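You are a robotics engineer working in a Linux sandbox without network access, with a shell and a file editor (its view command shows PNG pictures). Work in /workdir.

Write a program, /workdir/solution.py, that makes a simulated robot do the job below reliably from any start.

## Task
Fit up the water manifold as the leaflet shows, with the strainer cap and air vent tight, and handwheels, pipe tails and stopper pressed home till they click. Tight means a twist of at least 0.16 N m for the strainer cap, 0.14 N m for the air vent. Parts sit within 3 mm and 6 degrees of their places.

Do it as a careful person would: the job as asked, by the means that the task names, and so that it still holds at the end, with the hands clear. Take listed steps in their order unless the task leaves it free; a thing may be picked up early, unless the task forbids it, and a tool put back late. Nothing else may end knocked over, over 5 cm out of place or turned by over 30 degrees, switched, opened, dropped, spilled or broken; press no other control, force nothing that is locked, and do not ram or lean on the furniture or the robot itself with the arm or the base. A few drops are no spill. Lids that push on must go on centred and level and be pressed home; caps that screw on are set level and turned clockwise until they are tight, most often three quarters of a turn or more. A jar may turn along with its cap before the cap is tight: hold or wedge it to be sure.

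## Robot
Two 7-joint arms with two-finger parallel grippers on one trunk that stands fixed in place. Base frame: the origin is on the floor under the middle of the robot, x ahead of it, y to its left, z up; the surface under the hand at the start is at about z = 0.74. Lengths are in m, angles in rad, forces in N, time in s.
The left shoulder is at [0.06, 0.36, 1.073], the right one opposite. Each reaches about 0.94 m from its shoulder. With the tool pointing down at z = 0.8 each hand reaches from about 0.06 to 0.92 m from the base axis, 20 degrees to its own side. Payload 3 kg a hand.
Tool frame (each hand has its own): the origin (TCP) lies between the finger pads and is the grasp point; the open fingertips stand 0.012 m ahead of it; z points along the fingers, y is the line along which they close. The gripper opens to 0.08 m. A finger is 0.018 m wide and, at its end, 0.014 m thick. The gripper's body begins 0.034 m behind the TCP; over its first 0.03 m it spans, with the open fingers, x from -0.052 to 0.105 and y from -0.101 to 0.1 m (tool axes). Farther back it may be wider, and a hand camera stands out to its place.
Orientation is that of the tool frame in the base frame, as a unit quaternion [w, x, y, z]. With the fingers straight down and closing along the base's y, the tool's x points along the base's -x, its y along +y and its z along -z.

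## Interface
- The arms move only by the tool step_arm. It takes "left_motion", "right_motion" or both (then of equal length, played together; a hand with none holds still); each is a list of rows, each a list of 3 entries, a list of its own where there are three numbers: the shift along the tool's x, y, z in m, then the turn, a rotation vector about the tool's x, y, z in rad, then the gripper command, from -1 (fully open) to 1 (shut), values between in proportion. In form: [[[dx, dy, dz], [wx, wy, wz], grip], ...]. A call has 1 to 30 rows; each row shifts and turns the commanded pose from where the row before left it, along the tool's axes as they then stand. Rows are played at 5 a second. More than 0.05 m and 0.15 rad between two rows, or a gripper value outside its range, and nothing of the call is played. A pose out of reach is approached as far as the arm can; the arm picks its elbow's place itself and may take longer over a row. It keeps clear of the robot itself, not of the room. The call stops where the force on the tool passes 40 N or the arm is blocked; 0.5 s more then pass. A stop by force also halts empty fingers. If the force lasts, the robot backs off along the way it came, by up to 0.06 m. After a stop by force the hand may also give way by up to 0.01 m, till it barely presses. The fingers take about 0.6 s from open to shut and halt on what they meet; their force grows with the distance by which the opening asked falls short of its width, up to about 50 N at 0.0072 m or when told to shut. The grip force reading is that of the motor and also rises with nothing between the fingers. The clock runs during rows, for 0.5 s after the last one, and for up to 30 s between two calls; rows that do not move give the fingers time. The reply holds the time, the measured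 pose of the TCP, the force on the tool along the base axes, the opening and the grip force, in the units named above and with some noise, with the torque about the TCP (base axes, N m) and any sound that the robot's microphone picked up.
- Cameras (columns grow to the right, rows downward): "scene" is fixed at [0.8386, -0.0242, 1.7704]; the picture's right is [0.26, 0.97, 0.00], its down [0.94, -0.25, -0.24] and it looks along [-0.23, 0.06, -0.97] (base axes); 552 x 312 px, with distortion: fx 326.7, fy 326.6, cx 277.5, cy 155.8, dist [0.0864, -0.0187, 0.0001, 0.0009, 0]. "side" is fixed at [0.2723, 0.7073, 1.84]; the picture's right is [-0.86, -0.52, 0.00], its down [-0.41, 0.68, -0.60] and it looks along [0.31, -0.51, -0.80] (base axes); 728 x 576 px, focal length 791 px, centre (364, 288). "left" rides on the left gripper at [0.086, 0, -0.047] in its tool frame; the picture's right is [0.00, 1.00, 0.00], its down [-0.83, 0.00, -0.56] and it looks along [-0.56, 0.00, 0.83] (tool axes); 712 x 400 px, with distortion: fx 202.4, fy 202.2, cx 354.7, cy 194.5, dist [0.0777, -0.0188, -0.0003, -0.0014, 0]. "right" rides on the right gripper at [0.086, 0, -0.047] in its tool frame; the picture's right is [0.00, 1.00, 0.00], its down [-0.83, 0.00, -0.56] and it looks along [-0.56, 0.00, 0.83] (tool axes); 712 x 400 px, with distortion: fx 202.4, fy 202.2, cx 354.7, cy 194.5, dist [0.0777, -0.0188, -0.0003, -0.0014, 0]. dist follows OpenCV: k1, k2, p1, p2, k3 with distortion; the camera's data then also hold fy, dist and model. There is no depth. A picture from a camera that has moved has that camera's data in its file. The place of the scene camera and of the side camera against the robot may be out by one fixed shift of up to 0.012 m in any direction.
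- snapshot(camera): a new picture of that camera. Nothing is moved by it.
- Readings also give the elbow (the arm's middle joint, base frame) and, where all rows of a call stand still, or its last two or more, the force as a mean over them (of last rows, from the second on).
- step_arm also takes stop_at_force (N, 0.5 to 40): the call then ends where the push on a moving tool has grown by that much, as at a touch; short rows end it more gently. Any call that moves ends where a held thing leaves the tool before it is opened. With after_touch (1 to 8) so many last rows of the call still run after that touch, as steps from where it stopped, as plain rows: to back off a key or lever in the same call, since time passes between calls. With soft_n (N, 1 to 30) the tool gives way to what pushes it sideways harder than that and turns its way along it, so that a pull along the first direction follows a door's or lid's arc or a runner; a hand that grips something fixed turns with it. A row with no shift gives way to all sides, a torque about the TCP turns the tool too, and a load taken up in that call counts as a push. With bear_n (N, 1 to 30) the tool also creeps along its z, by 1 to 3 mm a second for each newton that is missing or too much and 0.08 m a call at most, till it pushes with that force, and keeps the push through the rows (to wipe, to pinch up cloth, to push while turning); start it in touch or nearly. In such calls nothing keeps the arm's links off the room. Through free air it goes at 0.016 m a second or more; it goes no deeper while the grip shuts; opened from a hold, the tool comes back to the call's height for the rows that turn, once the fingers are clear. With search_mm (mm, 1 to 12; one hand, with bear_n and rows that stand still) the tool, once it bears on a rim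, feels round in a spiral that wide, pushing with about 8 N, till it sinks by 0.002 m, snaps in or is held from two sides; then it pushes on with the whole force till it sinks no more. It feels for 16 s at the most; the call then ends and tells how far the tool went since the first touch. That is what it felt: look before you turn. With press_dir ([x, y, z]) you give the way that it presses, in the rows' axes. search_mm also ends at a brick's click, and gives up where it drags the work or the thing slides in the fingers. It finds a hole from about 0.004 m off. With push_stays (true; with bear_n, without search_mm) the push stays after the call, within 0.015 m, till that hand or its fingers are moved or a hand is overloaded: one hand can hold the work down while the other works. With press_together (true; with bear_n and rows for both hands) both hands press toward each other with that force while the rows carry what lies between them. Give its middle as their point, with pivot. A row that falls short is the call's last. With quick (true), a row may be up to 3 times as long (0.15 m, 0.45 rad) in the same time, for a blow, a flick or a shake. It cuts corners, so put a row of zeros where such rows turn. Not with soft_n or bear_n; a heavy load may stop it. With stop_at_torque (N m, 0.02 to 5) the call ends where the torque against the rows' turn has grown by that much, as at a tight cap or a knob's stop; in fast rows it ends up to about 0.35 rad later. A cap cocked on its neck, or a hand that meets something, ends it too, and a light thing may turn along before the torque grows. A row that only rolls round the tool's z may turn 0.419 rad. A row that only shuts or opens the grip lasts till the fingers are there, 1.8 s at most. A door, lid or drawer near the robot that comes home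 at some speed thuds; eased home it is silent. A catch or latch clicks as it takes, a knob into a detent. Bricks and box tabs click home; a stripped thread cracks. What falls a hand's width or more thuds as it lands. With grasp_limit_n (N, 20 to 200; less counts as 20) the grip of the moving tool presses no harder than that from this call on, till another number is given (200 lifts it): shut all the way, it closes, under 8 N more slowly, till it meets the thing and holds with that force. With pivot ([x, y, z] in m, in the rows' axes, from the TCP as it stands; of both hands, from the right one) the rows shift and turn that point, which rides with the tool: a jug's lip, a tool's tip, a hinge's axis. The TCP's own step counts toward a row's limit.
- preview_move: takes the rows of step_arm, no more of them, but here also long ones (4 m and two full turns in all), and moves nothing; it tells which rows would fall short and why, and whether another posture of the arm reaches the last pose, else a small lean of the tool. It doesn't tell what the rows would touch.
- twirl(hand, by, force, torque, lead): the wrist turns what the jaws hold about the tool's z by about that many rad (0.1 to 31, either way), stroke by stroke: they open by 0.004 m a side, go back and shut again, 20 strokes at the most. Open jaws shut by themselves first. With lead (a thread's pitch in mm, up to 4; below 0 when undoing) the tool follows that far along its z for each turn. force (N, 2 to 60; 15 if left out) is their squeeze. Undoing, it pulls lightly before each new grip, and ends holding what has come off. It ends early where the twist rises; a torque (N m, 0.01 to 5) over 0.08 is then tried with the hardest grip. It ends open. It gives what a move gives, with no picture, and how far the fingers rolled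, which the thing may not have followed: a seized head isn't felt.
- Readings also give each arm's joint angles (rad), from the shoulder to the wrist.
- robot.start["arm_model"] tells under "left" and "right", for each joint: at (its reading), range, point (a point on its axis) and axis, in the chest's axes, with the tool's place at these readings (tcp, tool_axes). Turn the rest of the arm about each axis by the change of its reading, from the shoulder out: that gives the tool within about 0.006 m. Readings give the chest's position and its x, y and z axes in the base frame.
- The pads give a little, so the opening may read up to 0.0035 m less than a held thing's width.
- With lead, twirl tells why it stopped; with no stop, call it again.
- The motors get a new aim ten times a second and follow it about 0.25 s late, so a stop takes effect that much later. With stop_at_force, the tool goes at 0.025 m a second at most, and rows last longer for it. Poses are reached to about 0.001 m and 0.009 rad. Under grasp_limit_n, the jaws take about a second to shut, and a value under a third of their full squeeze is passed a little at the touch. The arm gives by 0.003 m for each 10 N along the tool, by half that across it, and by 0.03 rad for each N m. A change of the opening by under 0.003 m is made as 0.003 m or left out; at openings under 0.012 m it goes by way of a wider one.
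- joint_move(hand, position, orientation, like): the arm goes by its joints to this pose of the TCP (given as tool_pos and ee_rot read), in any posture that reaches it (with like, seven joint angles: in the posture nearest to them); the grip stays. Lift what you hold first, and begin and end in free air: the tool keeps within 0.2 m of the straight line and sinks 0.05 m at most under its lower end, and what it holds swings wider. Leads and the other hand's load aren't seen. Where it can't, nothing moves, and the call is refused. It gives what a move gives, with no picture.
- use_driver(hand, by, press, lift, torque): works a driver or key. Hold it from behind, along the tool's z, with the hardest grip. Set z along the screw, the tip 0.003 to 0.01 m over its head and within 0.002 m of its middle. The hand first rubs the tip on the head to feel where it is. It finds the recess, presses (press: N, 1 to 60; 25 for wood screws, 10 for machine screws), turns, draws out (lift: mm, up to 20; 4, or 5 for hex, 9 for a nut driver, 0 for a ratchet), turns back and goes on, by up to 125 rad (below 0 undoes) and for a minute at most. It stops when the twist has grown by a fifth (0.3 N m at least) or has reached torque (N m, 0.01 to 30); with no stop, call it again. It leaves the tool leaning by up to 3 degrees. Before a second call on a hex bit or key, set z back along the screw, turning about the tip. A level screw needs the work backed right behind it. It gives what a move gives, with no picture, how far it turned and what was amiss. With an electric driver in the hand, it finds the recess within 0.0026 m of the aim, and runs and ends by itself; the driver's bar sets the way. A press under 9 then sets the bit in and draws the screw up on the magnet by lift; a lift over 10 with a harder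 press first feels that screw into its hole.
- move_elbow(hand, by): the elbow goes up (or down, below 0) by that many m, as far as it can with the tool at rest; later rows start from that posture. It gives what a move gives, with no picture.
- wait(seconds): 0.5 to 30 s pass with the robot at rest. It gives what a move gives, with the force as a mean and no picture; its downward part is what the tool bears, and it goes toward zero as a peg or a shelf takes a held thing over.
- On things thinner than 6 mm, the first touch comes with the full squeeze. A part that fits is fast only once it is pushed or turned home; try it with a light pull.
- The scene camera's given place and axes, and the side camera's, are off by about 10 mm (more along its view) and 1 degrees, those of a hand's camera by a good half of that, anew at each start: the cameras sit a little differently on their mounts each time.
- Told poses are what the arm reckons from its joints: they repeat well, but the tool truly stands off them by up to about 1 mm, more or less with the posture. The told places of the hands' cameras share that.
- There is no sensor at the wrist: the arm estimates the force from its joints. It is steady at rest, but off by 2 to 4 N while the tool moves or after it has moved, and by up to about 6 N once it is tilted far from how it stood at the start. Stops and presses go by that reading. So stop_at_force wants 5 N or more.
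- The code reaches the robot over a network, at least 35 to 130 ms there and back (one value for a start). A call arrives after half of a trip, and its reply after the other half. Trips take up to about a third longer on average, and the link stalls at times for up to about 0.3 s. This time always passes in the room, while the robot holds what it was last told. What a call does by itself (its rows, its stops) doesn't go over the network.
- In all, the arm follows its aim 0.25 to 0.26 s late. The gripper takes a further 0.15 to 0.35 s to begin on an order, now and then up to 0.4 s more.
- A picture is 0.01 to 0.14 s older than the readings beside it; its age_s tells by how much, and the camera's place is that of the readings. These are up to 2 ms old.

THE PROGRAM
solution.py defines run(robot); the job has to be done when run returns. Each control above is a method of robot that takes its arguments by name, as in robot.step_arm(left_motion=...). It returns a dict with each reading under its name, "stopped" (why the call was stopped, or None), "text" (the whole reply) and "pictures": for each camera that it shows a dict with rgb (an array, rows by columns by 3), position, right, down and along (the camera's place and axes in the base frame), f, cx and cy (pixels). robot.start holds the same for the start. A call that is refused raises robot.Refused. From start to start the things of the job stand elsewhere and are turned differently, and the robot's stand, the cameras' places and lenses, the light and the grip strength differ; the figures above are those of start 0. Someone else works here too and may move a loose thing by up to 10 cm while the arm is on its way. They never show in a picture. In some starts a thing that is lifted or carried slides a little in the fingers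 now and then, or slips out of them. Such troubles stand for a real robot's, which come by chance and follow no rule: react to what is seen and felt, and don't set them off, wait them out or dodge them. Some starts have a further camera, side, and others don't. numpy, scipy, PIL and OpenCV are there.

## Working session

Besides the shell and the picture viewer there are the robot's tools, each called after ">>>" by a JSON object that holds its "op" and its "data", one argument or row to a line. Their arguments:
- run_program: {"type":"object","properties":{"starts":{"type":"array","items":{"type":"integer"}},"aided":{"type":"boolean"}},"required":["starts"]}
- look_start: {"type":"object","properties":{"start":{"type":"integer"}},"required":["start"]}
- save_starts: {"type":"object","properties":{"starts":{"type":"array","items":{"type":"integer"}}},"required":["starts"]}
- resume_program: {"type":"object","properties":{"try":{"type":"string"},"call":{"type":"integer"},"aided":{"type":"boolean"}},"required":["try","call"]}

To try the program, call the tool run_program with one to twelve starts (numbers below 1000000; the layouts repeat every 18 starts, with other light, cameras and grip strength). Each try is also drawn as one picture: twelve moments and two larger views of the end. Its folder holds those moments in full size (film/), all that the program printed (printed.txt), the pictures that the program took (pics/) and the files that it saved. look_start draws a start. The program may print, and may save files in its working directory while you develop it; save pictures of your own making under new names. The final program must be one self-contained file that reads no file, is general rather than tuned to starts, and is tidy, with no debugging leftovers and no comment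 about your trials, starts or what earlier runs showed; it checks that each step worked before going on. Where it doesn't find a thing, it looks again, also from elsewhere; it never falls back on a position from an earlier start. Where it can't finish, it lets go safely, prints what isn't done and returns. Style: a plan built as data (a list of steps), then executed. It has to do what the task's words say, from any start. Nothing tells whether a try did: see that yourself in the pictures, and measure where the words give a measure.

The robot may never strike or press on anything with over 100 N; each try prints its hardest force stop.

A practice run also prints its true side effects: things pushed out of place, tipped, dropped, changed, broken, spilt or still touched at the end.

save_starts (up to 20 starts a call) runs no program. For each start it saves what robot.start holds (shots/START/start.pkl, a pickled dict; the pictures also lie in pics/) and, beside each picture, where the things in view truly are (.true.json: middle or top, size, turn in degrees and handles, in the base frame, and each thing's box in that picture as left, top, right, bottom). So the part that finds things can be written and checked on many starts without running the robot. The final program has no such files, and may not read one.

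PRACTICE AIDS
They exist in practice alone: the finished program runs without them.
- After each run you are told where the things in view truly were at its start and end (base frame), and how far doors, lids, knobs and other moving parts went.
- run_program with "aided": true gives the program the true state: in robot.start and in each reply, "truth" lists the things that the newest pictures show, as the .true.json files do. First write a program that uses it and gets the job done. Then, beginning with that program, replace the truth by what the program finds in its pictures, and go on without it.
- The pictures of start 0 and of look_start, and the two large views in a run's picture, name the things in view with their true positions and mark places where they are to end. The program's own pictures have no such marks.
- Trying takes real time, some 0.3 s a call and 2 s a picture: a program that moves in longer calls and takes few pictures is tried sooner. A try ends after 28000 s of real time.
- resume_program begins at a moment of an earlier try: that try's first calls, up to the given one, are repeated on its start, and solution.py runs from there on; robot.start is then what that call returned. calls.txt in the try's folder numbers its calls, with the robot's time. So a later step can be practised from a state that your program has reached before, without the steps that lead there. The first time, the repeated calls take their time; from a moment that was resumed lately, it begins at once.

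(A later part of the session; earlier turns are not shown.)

```bash
cd /workdir; cat dev/cal0.py; cat dev/e6.py; cat dev/mont.py; cat dev/pk.py; cat dev/geo0.py
```

```text
import sys; sys.path.insert(0,'dev')
from base import *
import glob
from scipy.optimize import least_squares
np.set_printoptions(precision=3,suppress=True,linewidth=200)
TABLE=0.74
class V:
    def __init__(s,f):
        d=pickle.load(open(f,'rb')); s.d=d; s.name=f.split('/')[-1][1:-4]; s.h='left' if 'left' in s.name else 'right'
        s.rgb=d['rgb']; s.p0=np.array(d['position'],float); U,_,Vt=np.linalg.svd(np.array([d['right'],d['down'],d['along']]).T); s.R0=U@Vt
        s.K=np.array([d['f'],d['fy'],d['cx'],d['cy']]); s.dist=np.array(d['dist']); s.p=s.p0; s.R=s.R0
    def setc(s,c): s.p=s.p0+s.R0@c[:3]; s.R=s.R0@rv(c[3:6])
    def proj(s,P):
        X=(P-s.p)@s.R; z=np.maximum(X[...,2],1e-3); x=X[...,0]/z; y=X[...,1]/z; r2=np.minimum(x*x+y*y,4.2); k1,k2,p1,p2,_=s.dist
        g=1+k1*r2+k2*r2*r2
        return np.stack([s.K[0]*(x*g+2*p1*x*y+p2*(r2+2*x*x))+s.K[2], s.K[1]*(y*g+p1*(r2+2*y*y)+2*p2*x*y)+s.K[3]],-1)
    def ray(s,uv):
        xd=(uv[...,0]-s.K[2])/s.K[0]; yd=(uv[...,1]-s.K[3])/s.K[1]; x,y=xd,yd; k1,k2,p1,p2,_=s.dist
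        for _ in range(12):
            r2=x*x+y*y; g=1+k1*r2+k2*r2*r2
            x,y=(xd-2*p1*x*y-p2*(r2+2*x*x))/g,(yd-p1*(r2+2*y*y)-2*p2*x*y)/g
        return np.stack([x,y,np.ones_like(x)],-1)
    def hit(s,uv,z=TABLE):
        d=s.ray(uv)@s.R.T; return s.p+d*((z-s.p[2])/d[...,2])[...,None]
def ortho(v,res=0.001):
    X,Y=np.meshgrid(np.arange(0.25,1.0,res),np.arange(-0.7,0.7,res),indexing='ij'); P=np.stack([X,Y,np.full_like(X,TABLE)],-1)
    uv=v.proj(P).astype(np.float32); D=np.linalg.norm(P-v.p,axis=-1)
    ok=(uv[...,0]>20)&(uv[...,0]<692)&(uv[...,1]>3)&(uv[...,1]<396)&(((P-v.p)@v.R)[...,2]>0.5*D)&((v.p[2]-TABLE)>0.55*D)&~((uv[...,1]>250)&(abs(uv[...,0]-355)>50))
    rgb=cv2.remap(v.rgb,uv[...,0],uv[...,1],cv2.INTER_LINEAR).astype(np.float32)
    g=np.log(rgb.mean(-1)+10); ok&=(rgb[...,0]>rgb[...,1])&(rgb[...,2]>0.4*rgb[...,0])&(rgb[...,2]<0.9*rgb[...,0])|(cv2.blur(((rgb[...,0]>rgb[...,1])&(rgb[...,2]>0.4*rgb[...,0])&(rgb[...,2]<0.9*rgb[...,0])).astype(np.float32),(15,15))>0.6)&ok
    b=cv2.GaussianBlur(g,(0,0),1.0)-cv2.GaussianBlur(g,(0,0),5)
    return b,cv2.erode(ok.astype(np.uint8),np.ones((31,31),np.uint8))
def matches(vs,S):
    O=[ortho(v) for v in vs]; out=[]; W=12
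    for i in range(len(vs)):
        pts=cv2.goodFeaturesToTrack(O[i][0],60,0.02,20,mask=O[i][1],blockSize=9)
        if pts is None: continue
        for c,r in pts.reshape(-1,2).astype(int):
            if min(r,c)<W+S or r>=750-W-S or c>=1400-W-S: continue
            t=O[i][0][r-W:r+W+1,c-W:c+W+1]
            for j in range(len(vs)):
                if j==i or not O[j][1][r,c]: continue
                m=cv2.matchTemplate(O[j][0][r-W-S:r+W+S+1,c-W-S:c+W+S+1],t,cv2.TM_CCOEFF_NORMED); _,mx,_,(b,a)=cv2.minMaxLoc(m)
                if mx<0.8 or min(a,b)==0 or max(a,b)==2*S: continue
                da=0.5*(m[a-1,b]-m[a+1,b])/(m[a-1,b]-2*mx+m[a+1,b]); db=0.5*(m[a,b-1]-m[a,b+1])/(m[a,b-1]-2*mx+m[a,b+1])
                P=np.array([0.25+r*0.001,-0.7+c*0.001,TABLE]); Q=P+[(a-S+da)*0.001,(b-S+db)*0.001,0]
                out.append((i,j,vs[i].ray(vs[i].proj(P)),vs[j].ray(vs[j].proj(Q))))
    return out
def solve(vs,M,x,perview=False,freez=False):
    I=np.array([m[0] for m in M]);J=np.array([m[1] for m in M]);A=np.array([m[2] for m in M]);B=np.array([m[3] for m in M]); n=len(vs)
    def res(x):
        for k,v in enumerate(vs):
            v.setc(x[:6] if v.h=='left' else x[6:12])
            if perview: v.p=v.p+x[13+6*k:16+6*k]; v.R=rv(x[16+6*k:19+6*k])@v.R
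        R=np.array([v.R for v in vs]);p=np.array([v.p for v in vs]); z=TABLE+x[12]
        def hit(I,A):
            d=np.einsum('nij,nj->ni',R[I],A); return p[I,:2]+d[:,:2]*((z-p[I,2])/d[:,2])[:,None]
        e=(hit(I,A)-hit(J,B)).ravel()/0.0004
        res.e=e*0.4
        e=np.sign(e)*np.sqrt(np.log1p(e*e))
        return np.r_[e,x[:12]/0.01,x[12]/(0.003 if freez else 1e-5),x[13:]/np.tile([.0003]*3+[.001]*3,n)] if perview else np.r_[e,x[:12]/0.01,x[12]/(0.003 if freez else 1e-5)]
    r=least_squares(res,x,x_scale=1e-3,max_nfev=30); res(r.x)
    print(len(M),'med',np.median(abs(res.e)).round(3),'L',r.x[:3]*1000,np.degrees(r.x[3:6]),'R',r.x[6:9]*1000,np.degrees(r.x[9:12]),'z',round(r.x[12]*1000,2))
    return r.x
if __name__=='__main__':
    allv=[V(f) for f in sorted(glob.glob('runs/003_start6/v*.pkl'))]
    vs=[v for v in allv if 'cal' in v.name]
    x=solve(vs,matches(vs,25),np.zeros(13)); M=matches(vs,5); x=solve(vs,M,x); M=matches(vs,4); x=solve(vs,M,x)
    solve(vs,M,x,freez=True)
    y=solve(vs,M,np.r_[x,np.zeros(6*len(vs))],True)
    print(np.c_[y[13:].reshape(-1,6)[:,:3]*1000,np.degrees(y[13:].reshape(-1,6)[:,3:])])
    np.save('tmp/cal6.npy',x)
def run(robot):
    g=Rig(robot); truth={}
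    def note():
        for t in g.truth or []: truth[(t['name'],tuple(np.round(t['centre'],2)))]=t
    note()
    g.go('right',[0.45,-0.5,1.05],tool())
    for h,s in (('left',1),('right',-1)):
        for x,y,z,yaw,pitch in ((0.55,0.42,0.95,0,-30),(0.70,0.42,0.95,0,-5),(0.68,0.32,0.95,70,-20),(0.68,0.22,0.95,-80,-15),(0.55,0.10,0.95,-40,-25),(0.68,0.06,0.95,0,0),(0.55,0.2,0.93,60,10)):
            g.go(h,[x,s*y,z],tool(s*yaw,pitch)); g.snap(h,'_sur'); note()
        rng=np.random.default_rng(int(robot.start['left_tool_pos'][0]*1e4))
        for t in list(truth.values()):
            c=np.array(t['centre']); d=c[:2]-[0.06,0.36*s]
            if t['name'] in (('handwheel','strainer','strainer cap','air vent') if s>0 else ('blanking stopper','pipe tail')):
                if t['name']=='pipe tail' and rng.random()<0.6: continue
                k=min(1,0.77/np.linalg.norm(d)); p=np.r_[np.array([0.06,0.36*s])+d*k,0.835 if s>0 else 0.875]
                g.go(h,g.pose(h)[0]*[1,1,0]+[0,0,0.88]); g.go(h,p,tool(rng.uniform(-70,70))); g.snap(h,'_near'); note()
        g.go(h,g.pose(h)[0]+[-0.03,0,0.1]); g.go(h,[0.45,0.5*s,1.05],tool())
    pickle.dump(list(truth.values()),open('truth.pkl','wb'))
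import sys,cv2,numpy as np
# usage: mont.py out cols scale rot files...
out,cols,sc,rot=sys.argv[1],int(sys.argv[2]),float(sys.argv[3]),int(sys.argv[4])
ims=[]
for f in sys.argv[5:]:
    crop=None
    if '@' in f: f,c=f.split('@'); crop=list(map(int,c.split(',')))
    a=cv2.imread(f)
    if crop: a=a[crop[1]:crop[3],crop[0]:crop[2]]
    if rot: a=a[::-1,::-1].copy()
    a=cv2.resize(a,None,fx=sc,fy=sc,interpolation=cv2.INTER_CUBIC if sc>=1 else cv2.INTER_AREA)
    cv2.putText(a,f.split('/')[-1][:-4],(3,14),0,0.5,(0,0,255),1); ims.append(a)
H=max(a.shape[0] for a in ims);W=max(a.shape[1] for a in ims)
ims=[np.pad(a,((0,H-a.shape[0]),(0,W-a.shape[1]),(0,0))) for a in ims]
while len(ims)%cols: ims.append(np.zeros_like(ims[0]))
cv2.imwrite(out,np.vstack([np.hstack(ims[i:i+cols]) for i in range(0,len(ims),cols)]))
import sys,glob,pickle,cv2,os
for d in sys.argv[1:]:
    os.makedirs(d+'/v',exist_ok=True)
    for f in sorted(glob.glob(d+'/v*.pkl')):
        p=pickle.load(open(f,'rb')); cv2.imwrite(d+'/v/'+os.path.basename(f)[1:-4]+'.png',p['rgb'][...,::-1])
from cal0 import *
from scipy.optimize import minimize
from scipy.ndimage import map_coordinates
allv=[V(f) for f in sorted(glob.glob('runs/003_start6/v*.pkl'))]
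x=np.load('tmp/cal6.npy')
for v in allv: v.setc(x[:6] if v.h=='left' else x[6:12])
VV={int(v.name[:3]):v for v in allv}
O=np.array([0.623,-0.066,0.74]); A=Rz(-np.pi/2)
def W(P): return O+np.asarray(P)@A.T
def plane(v,o,e1,e2,r1,r2,res,grid=10):
    a,b=np.meshgrid(np.arange(r1[0],r1[1],res),np.arange(r2[1],r2[0],-res))
    P=np.array(o)+(a[...,None]*np.array(e1)+b[...,None]*np.array(e2))/1000
    uv=v.proj(P).astype(np.float32); im=cv2.remap(v.rgb,uv[...,0],uv[...,1],cv2.INTER_CUBIC)[...,::-1].copy()
    im=(255*(im/255.)**0.75).astype(np.uint8)
    for t in np.arange(np.ceil(r1[0]/grid)*grid,r1[1],grid):
        c=int(round((t-r1[0])/res)); im[::3,min(c,im.shape[1]-1)]=(255,0,255); cv2.putText(im,str(int(t)),(c-8,10),0,0.33,(255,255,0),1)
    for t in np.arange(np.ceil(r2[0]/grid)*grid,r2[1],grid):
        r=int(round((r2[1]-t)/res)); im[min(r,im.shape[0]-1),::3]=(255,0,255); cv2.putText(im,str(int(t)),(0,r+3),0,0.33,(255,255,0),1)
    return im
if __name__=='__main__':
    ex,ey,ez=A.T
    a=plane(VV[16],W([0,0,0.004]),ex,ey,(-175,175),(-100,100),0.25)
    b=plane(VV[16],W([0,0,0.070]),ex,ey,(-175,175),(-60,65),0.25)
    cv2.imwrite('tmp/a.png',np.vstack([a,b]))
```

```bash
cd /workdir; python dev/pk.py runs/007_start*; ls runs/007_start18/v; python dev/mont.py tmp/a.png 3 0.85 0 $(ls runs/007_start18/v/*_sur.png | head -14); python - <<'E'
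import pickle
for t in pickle.load(open('/workdir/runs/007_start18/truth.pkl','rb')): print(t)
E
```

```text
000_left_sur.png
001_left_sur.png
002_left_sur.png
003_left_sur.png
004_left_sur.png
005_left_sur.png
006_left_sur.png
007_left_near.png
008_left_near.png
009_left_near.png
010_left_near.png
011_left_near.png
012_left_near.png
013_left_near.png
014_right_sur.png
015_right_sur.png
016_right_sur.png
017_right_sur.png
018_right_sur.png
019_right_sur.png
020_right_sur.png
021_right_near.png
022_right_near.png
023_right_near.png
{'name': 'water manifold', 'centre': [0.77, -0.012, 0.776], 'size': [0.31, 0.17, 0.073], 'yaw': 98.0, 'tilt': 0, 'foot_top_z': [0.74, 0.813]}
{'name': 'strainer', 'centre': [0.808, 0.264, 0.776], 'size': [0.021, 0.021, 0.056], 'yaw': -117.0, 'tilt': 0, 'foot_top_z': [0.748, 0.804]}
{'name': 'strainer cap', 'centre': [0.731, 0.248, 0.763], 'size': [0.038, 0.038, 0.031], 'yaw': -21.0, 'tilt': 0, 'foot_top_z': [0.748, 0.779]}
{'name': 'air vent', 'centre': [0.64, 0.331, 0.762], 'size': [0.028, 0.028, 0.056], 'yaw': -91.0, 'tilt': 90, 'foot_top_z': [0.748, 0.776]}
{'name': 'handwheel', 'centre': [0.858, 0.231, 0.761], 'size': [0.032, 0.032, 0.027], 'yaw': -133.0, 'tilt': 0, 'foot_top_z': [0.748, 0.775]}
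{'name': 'pipe tail', 'centre': [0.755, -0.39, 0.798], 'size': [0.015, 0.015, 0.1], 'yaw': -90.0, 'tilt': 0, 'foot_top_z': [0.748, 0.848]}
{'name': 'handwheel', 'centre': [0.723, 0.344, 0.761], 'size': [0.032, 0.032, 0.027], 'yaw': 88.0, 'tilt': 0, 'foot_top_z': [0.748, 0.775]}
{'name': 'pipe tail', 'centre': [0.675, -0.26, 0.798], 'size': [0.015, 0.015, 0.1], 'yaw': -90.0, 'tilt': 0, 'foot_top_z': [0.748, 0.848]}
{'name': 'handwheel', 'centre': [0.653, 0.381, 0.761], 'size': [0.032, 0.032, 0.027], 'yaw': -148.0, 'tilt': 0, 'foot_top_z': [0.748, 0.775]}
{'name': 'pipe tail', 'centre': [0.755, -0.26, 0.798], 'size': [0.015, 0.015, 0.1], 'yaw': -90.0, 'tilt': 0, 'foot_top_z': [0.748, 0.848]}
{'name': 'handwheel', 'centre': [0.823, 0.32, 0.761], 'size': [0.032, 0.032, 0.027], 'yaw': -47.0, 'tilt': 0, 'foot_top_z': [0.748, 0.775]}
{'name': 'blanking stopper', 'centre': [0.693, -0.358, 0.758], 'size': [0.022, 0.022, 0.041], 'yaw': 12.0, 'tilt': 81, 'foot_top_z': [0.744, 0.772]}
{'name': 'pipe board', 'centre': [0.755, -0.32, 0.752], 'size': [0.24, 0.24, 0.024], 'yaw': -90.0, 'tilt': 0, 'foot_top_z': [0.74, 0.764]}
{'name': 'valve parts board', 'centre': [0.755, 0.315, 0.744], 'size': [0.24, 0.24, 0.008], 'yaw': -96.0, 'tilt': 0, 'foot_top_z': [0.74, 0.748]}
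{'name': 'orange work t-shirt', 'centre': [0.712, -0.619, 0.784], 'corners': [[0.641, -0.708, 0.743], [0.86, -0.683, 0.747], [0.813, -0.534, 0.742], [0.637, -0.555, 0.801]], 'top_z': 0.884, 'own_corners': [[0.72, -0.712, 0.743], [0.694, -0.608, 0.742], [0.841, -0.699, 0.752], [0.653, -0.687, 0.741]], 'lies_open': 0.12, 'neck': [0.744, -0.508, 0.745]}
{'name': 'leaflet', 'centre': [1.008, -0.002, 0.873], 'size': [0.42, 0.193, 0.265], 'yaw': -90.0, 'tilt': 0, 'foot_top_z': [0.74, 1.005]}
```

View /workdir/tmp/a.png

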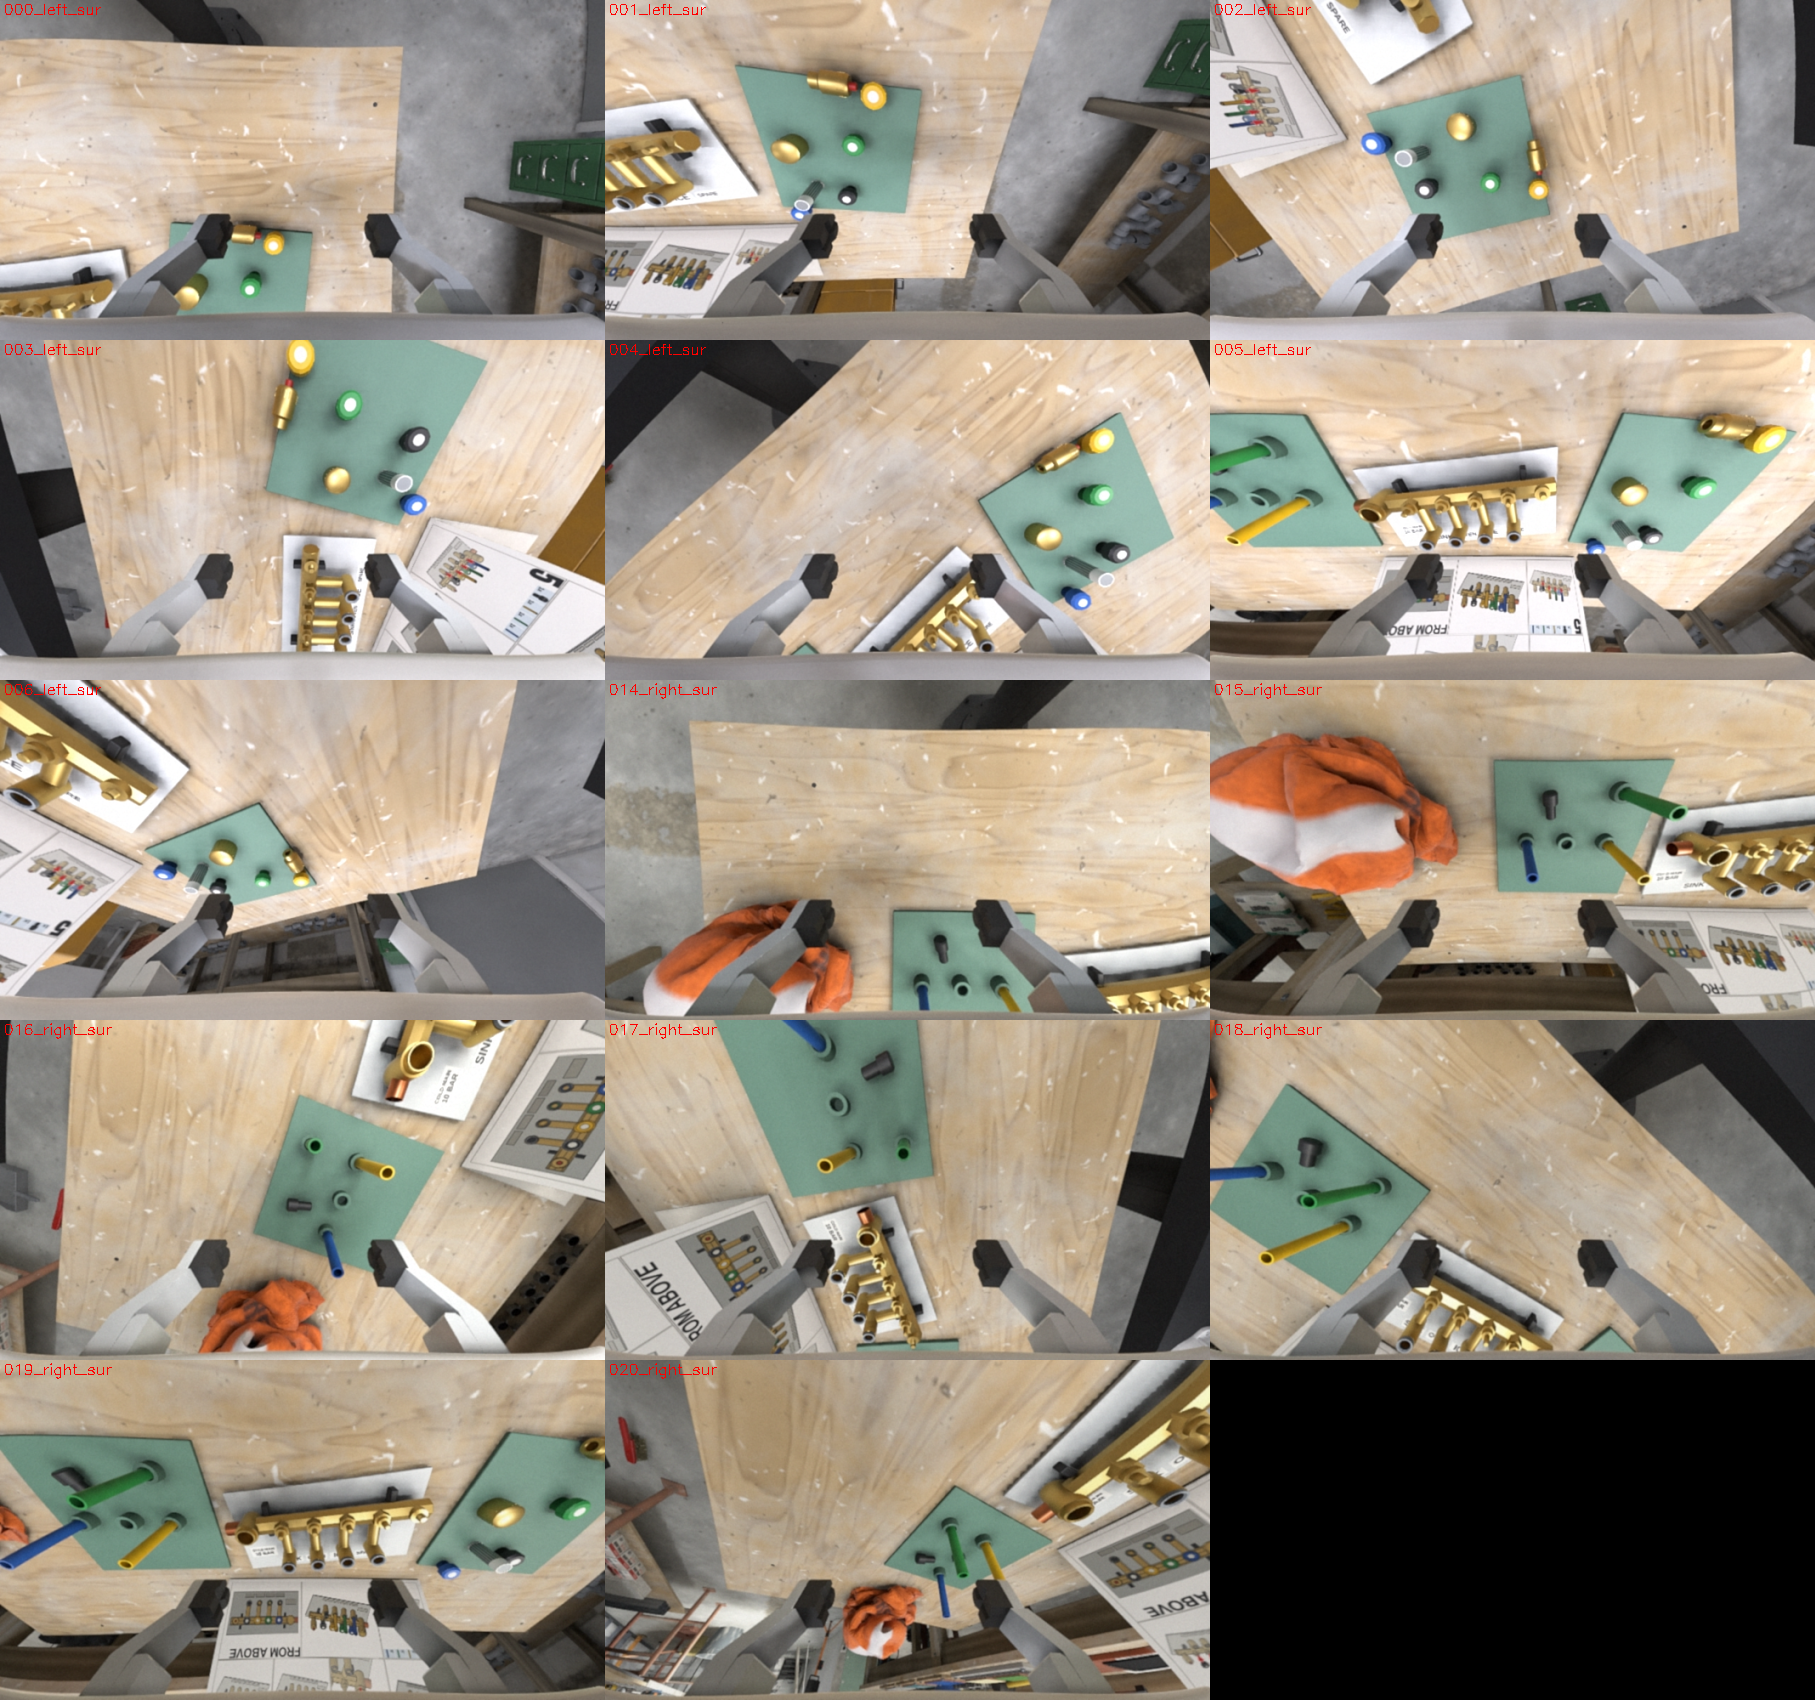

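```bash
cd /workdir; ls shots/0 shots/0/pics; cat > dev/lay.py <<'E'
import json,glob,numpy as np,cv2
def things(s):
    T={}
    for f in glob.glob(f'/workdir/shots/{s}/pics/*.true.json'):
        d=json.load(open(f)); d=d if isinstance(d,list) else d.get('things',d)
        for t in d: T[(t['name'],tuple(t['centre']))]=t
    return list(T.values())
if __name__=='__main__':
    ims=[]
    for s in range(18):
        im=np.full((400,620,3),235,np.uint8); k=480
        px=lambda p:(int(310-p[1]*k),int(400-(p[0]-0.3)*k))
        for sy in(0.36,-0.36): cv2.circle(im,px((0.06,sy)),int(0.80*k),(200,150,150),1)
        for t in sorted(things(s),key=lambda t:-t.get('size',[1])[0]):
            c=np.array(t['centre'])
            if 'size' not in t: cv2.polylines(im,[np.array([px(q) for q in t['corners']])],True,(0,120,255),1); continue
            a=np.radians(t['yaw']); A=np.array([[np.cos(a),-np.sin(a)],[np.sin(a),np.cos(a)]])
            if t['size'][0]>0.1:
                cv2.polylines(im,[np.array([px(c[:2]+A@(np.array(q)*t['size'][:2]/2)) for q in((1,1),(1,-1),(-1,-1),(-1,1))])],True,(0,0,0),1)
                if 'manif' in t['name']:
                    for x in(-68,-20,28,76):
                        cv2.circle(im,px(c[:2]+A@[x/1e3,.035]),3,(0,150,200),-1); cv2.circle(im,px(c[:2]+A@[x/1e3,-.035]),5,(90,90,90),1)
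                    cv2.circle(im,px(c[:2]+A@[-.12,.035]),8,(0,150,200),2); cv2.circle(im,px(c[:2]+A@[.124,.035]),4,(0,0,200),-1)
            else:
                cv2.circle(im,px(c),int(t['size'][0]/2*k),(0,0,255) if t['tilt']>150 else (255,0,0) if t['tilt']>30 else (0,130,0),-1)
                cv2.putText(im,{'handwheel':'','pipe tail':'','strainer':'s','strainer cap':'c','air vent':'v','blanking stopper':'b'}[t['name']],(px(c)[0]+6,px(c)[1]),0,0.45,(0,0,0),1)
        cv2.putText(im,str(s),(5,25),0,0.8,(0,0,0),2); im[-1]=0; im[:,-1]=0; ims.append(im)
    cv2.imwrite('tmp/a.png',np.vstack([np.hstack(ims[i:i+3]) for i in range(0,18,3)]))
E
python dev/lay.py
```

```text
shots/0:
pics
start.pkl

shots/0/pics:
000_left.json
000_left.png
000_left.true.json
000_right.json
000_right.png
000_right.true.json
000_scene.json
000_scene.png
000_scene.true.json
000_side.json
000_side.png
000_side.true.json
```

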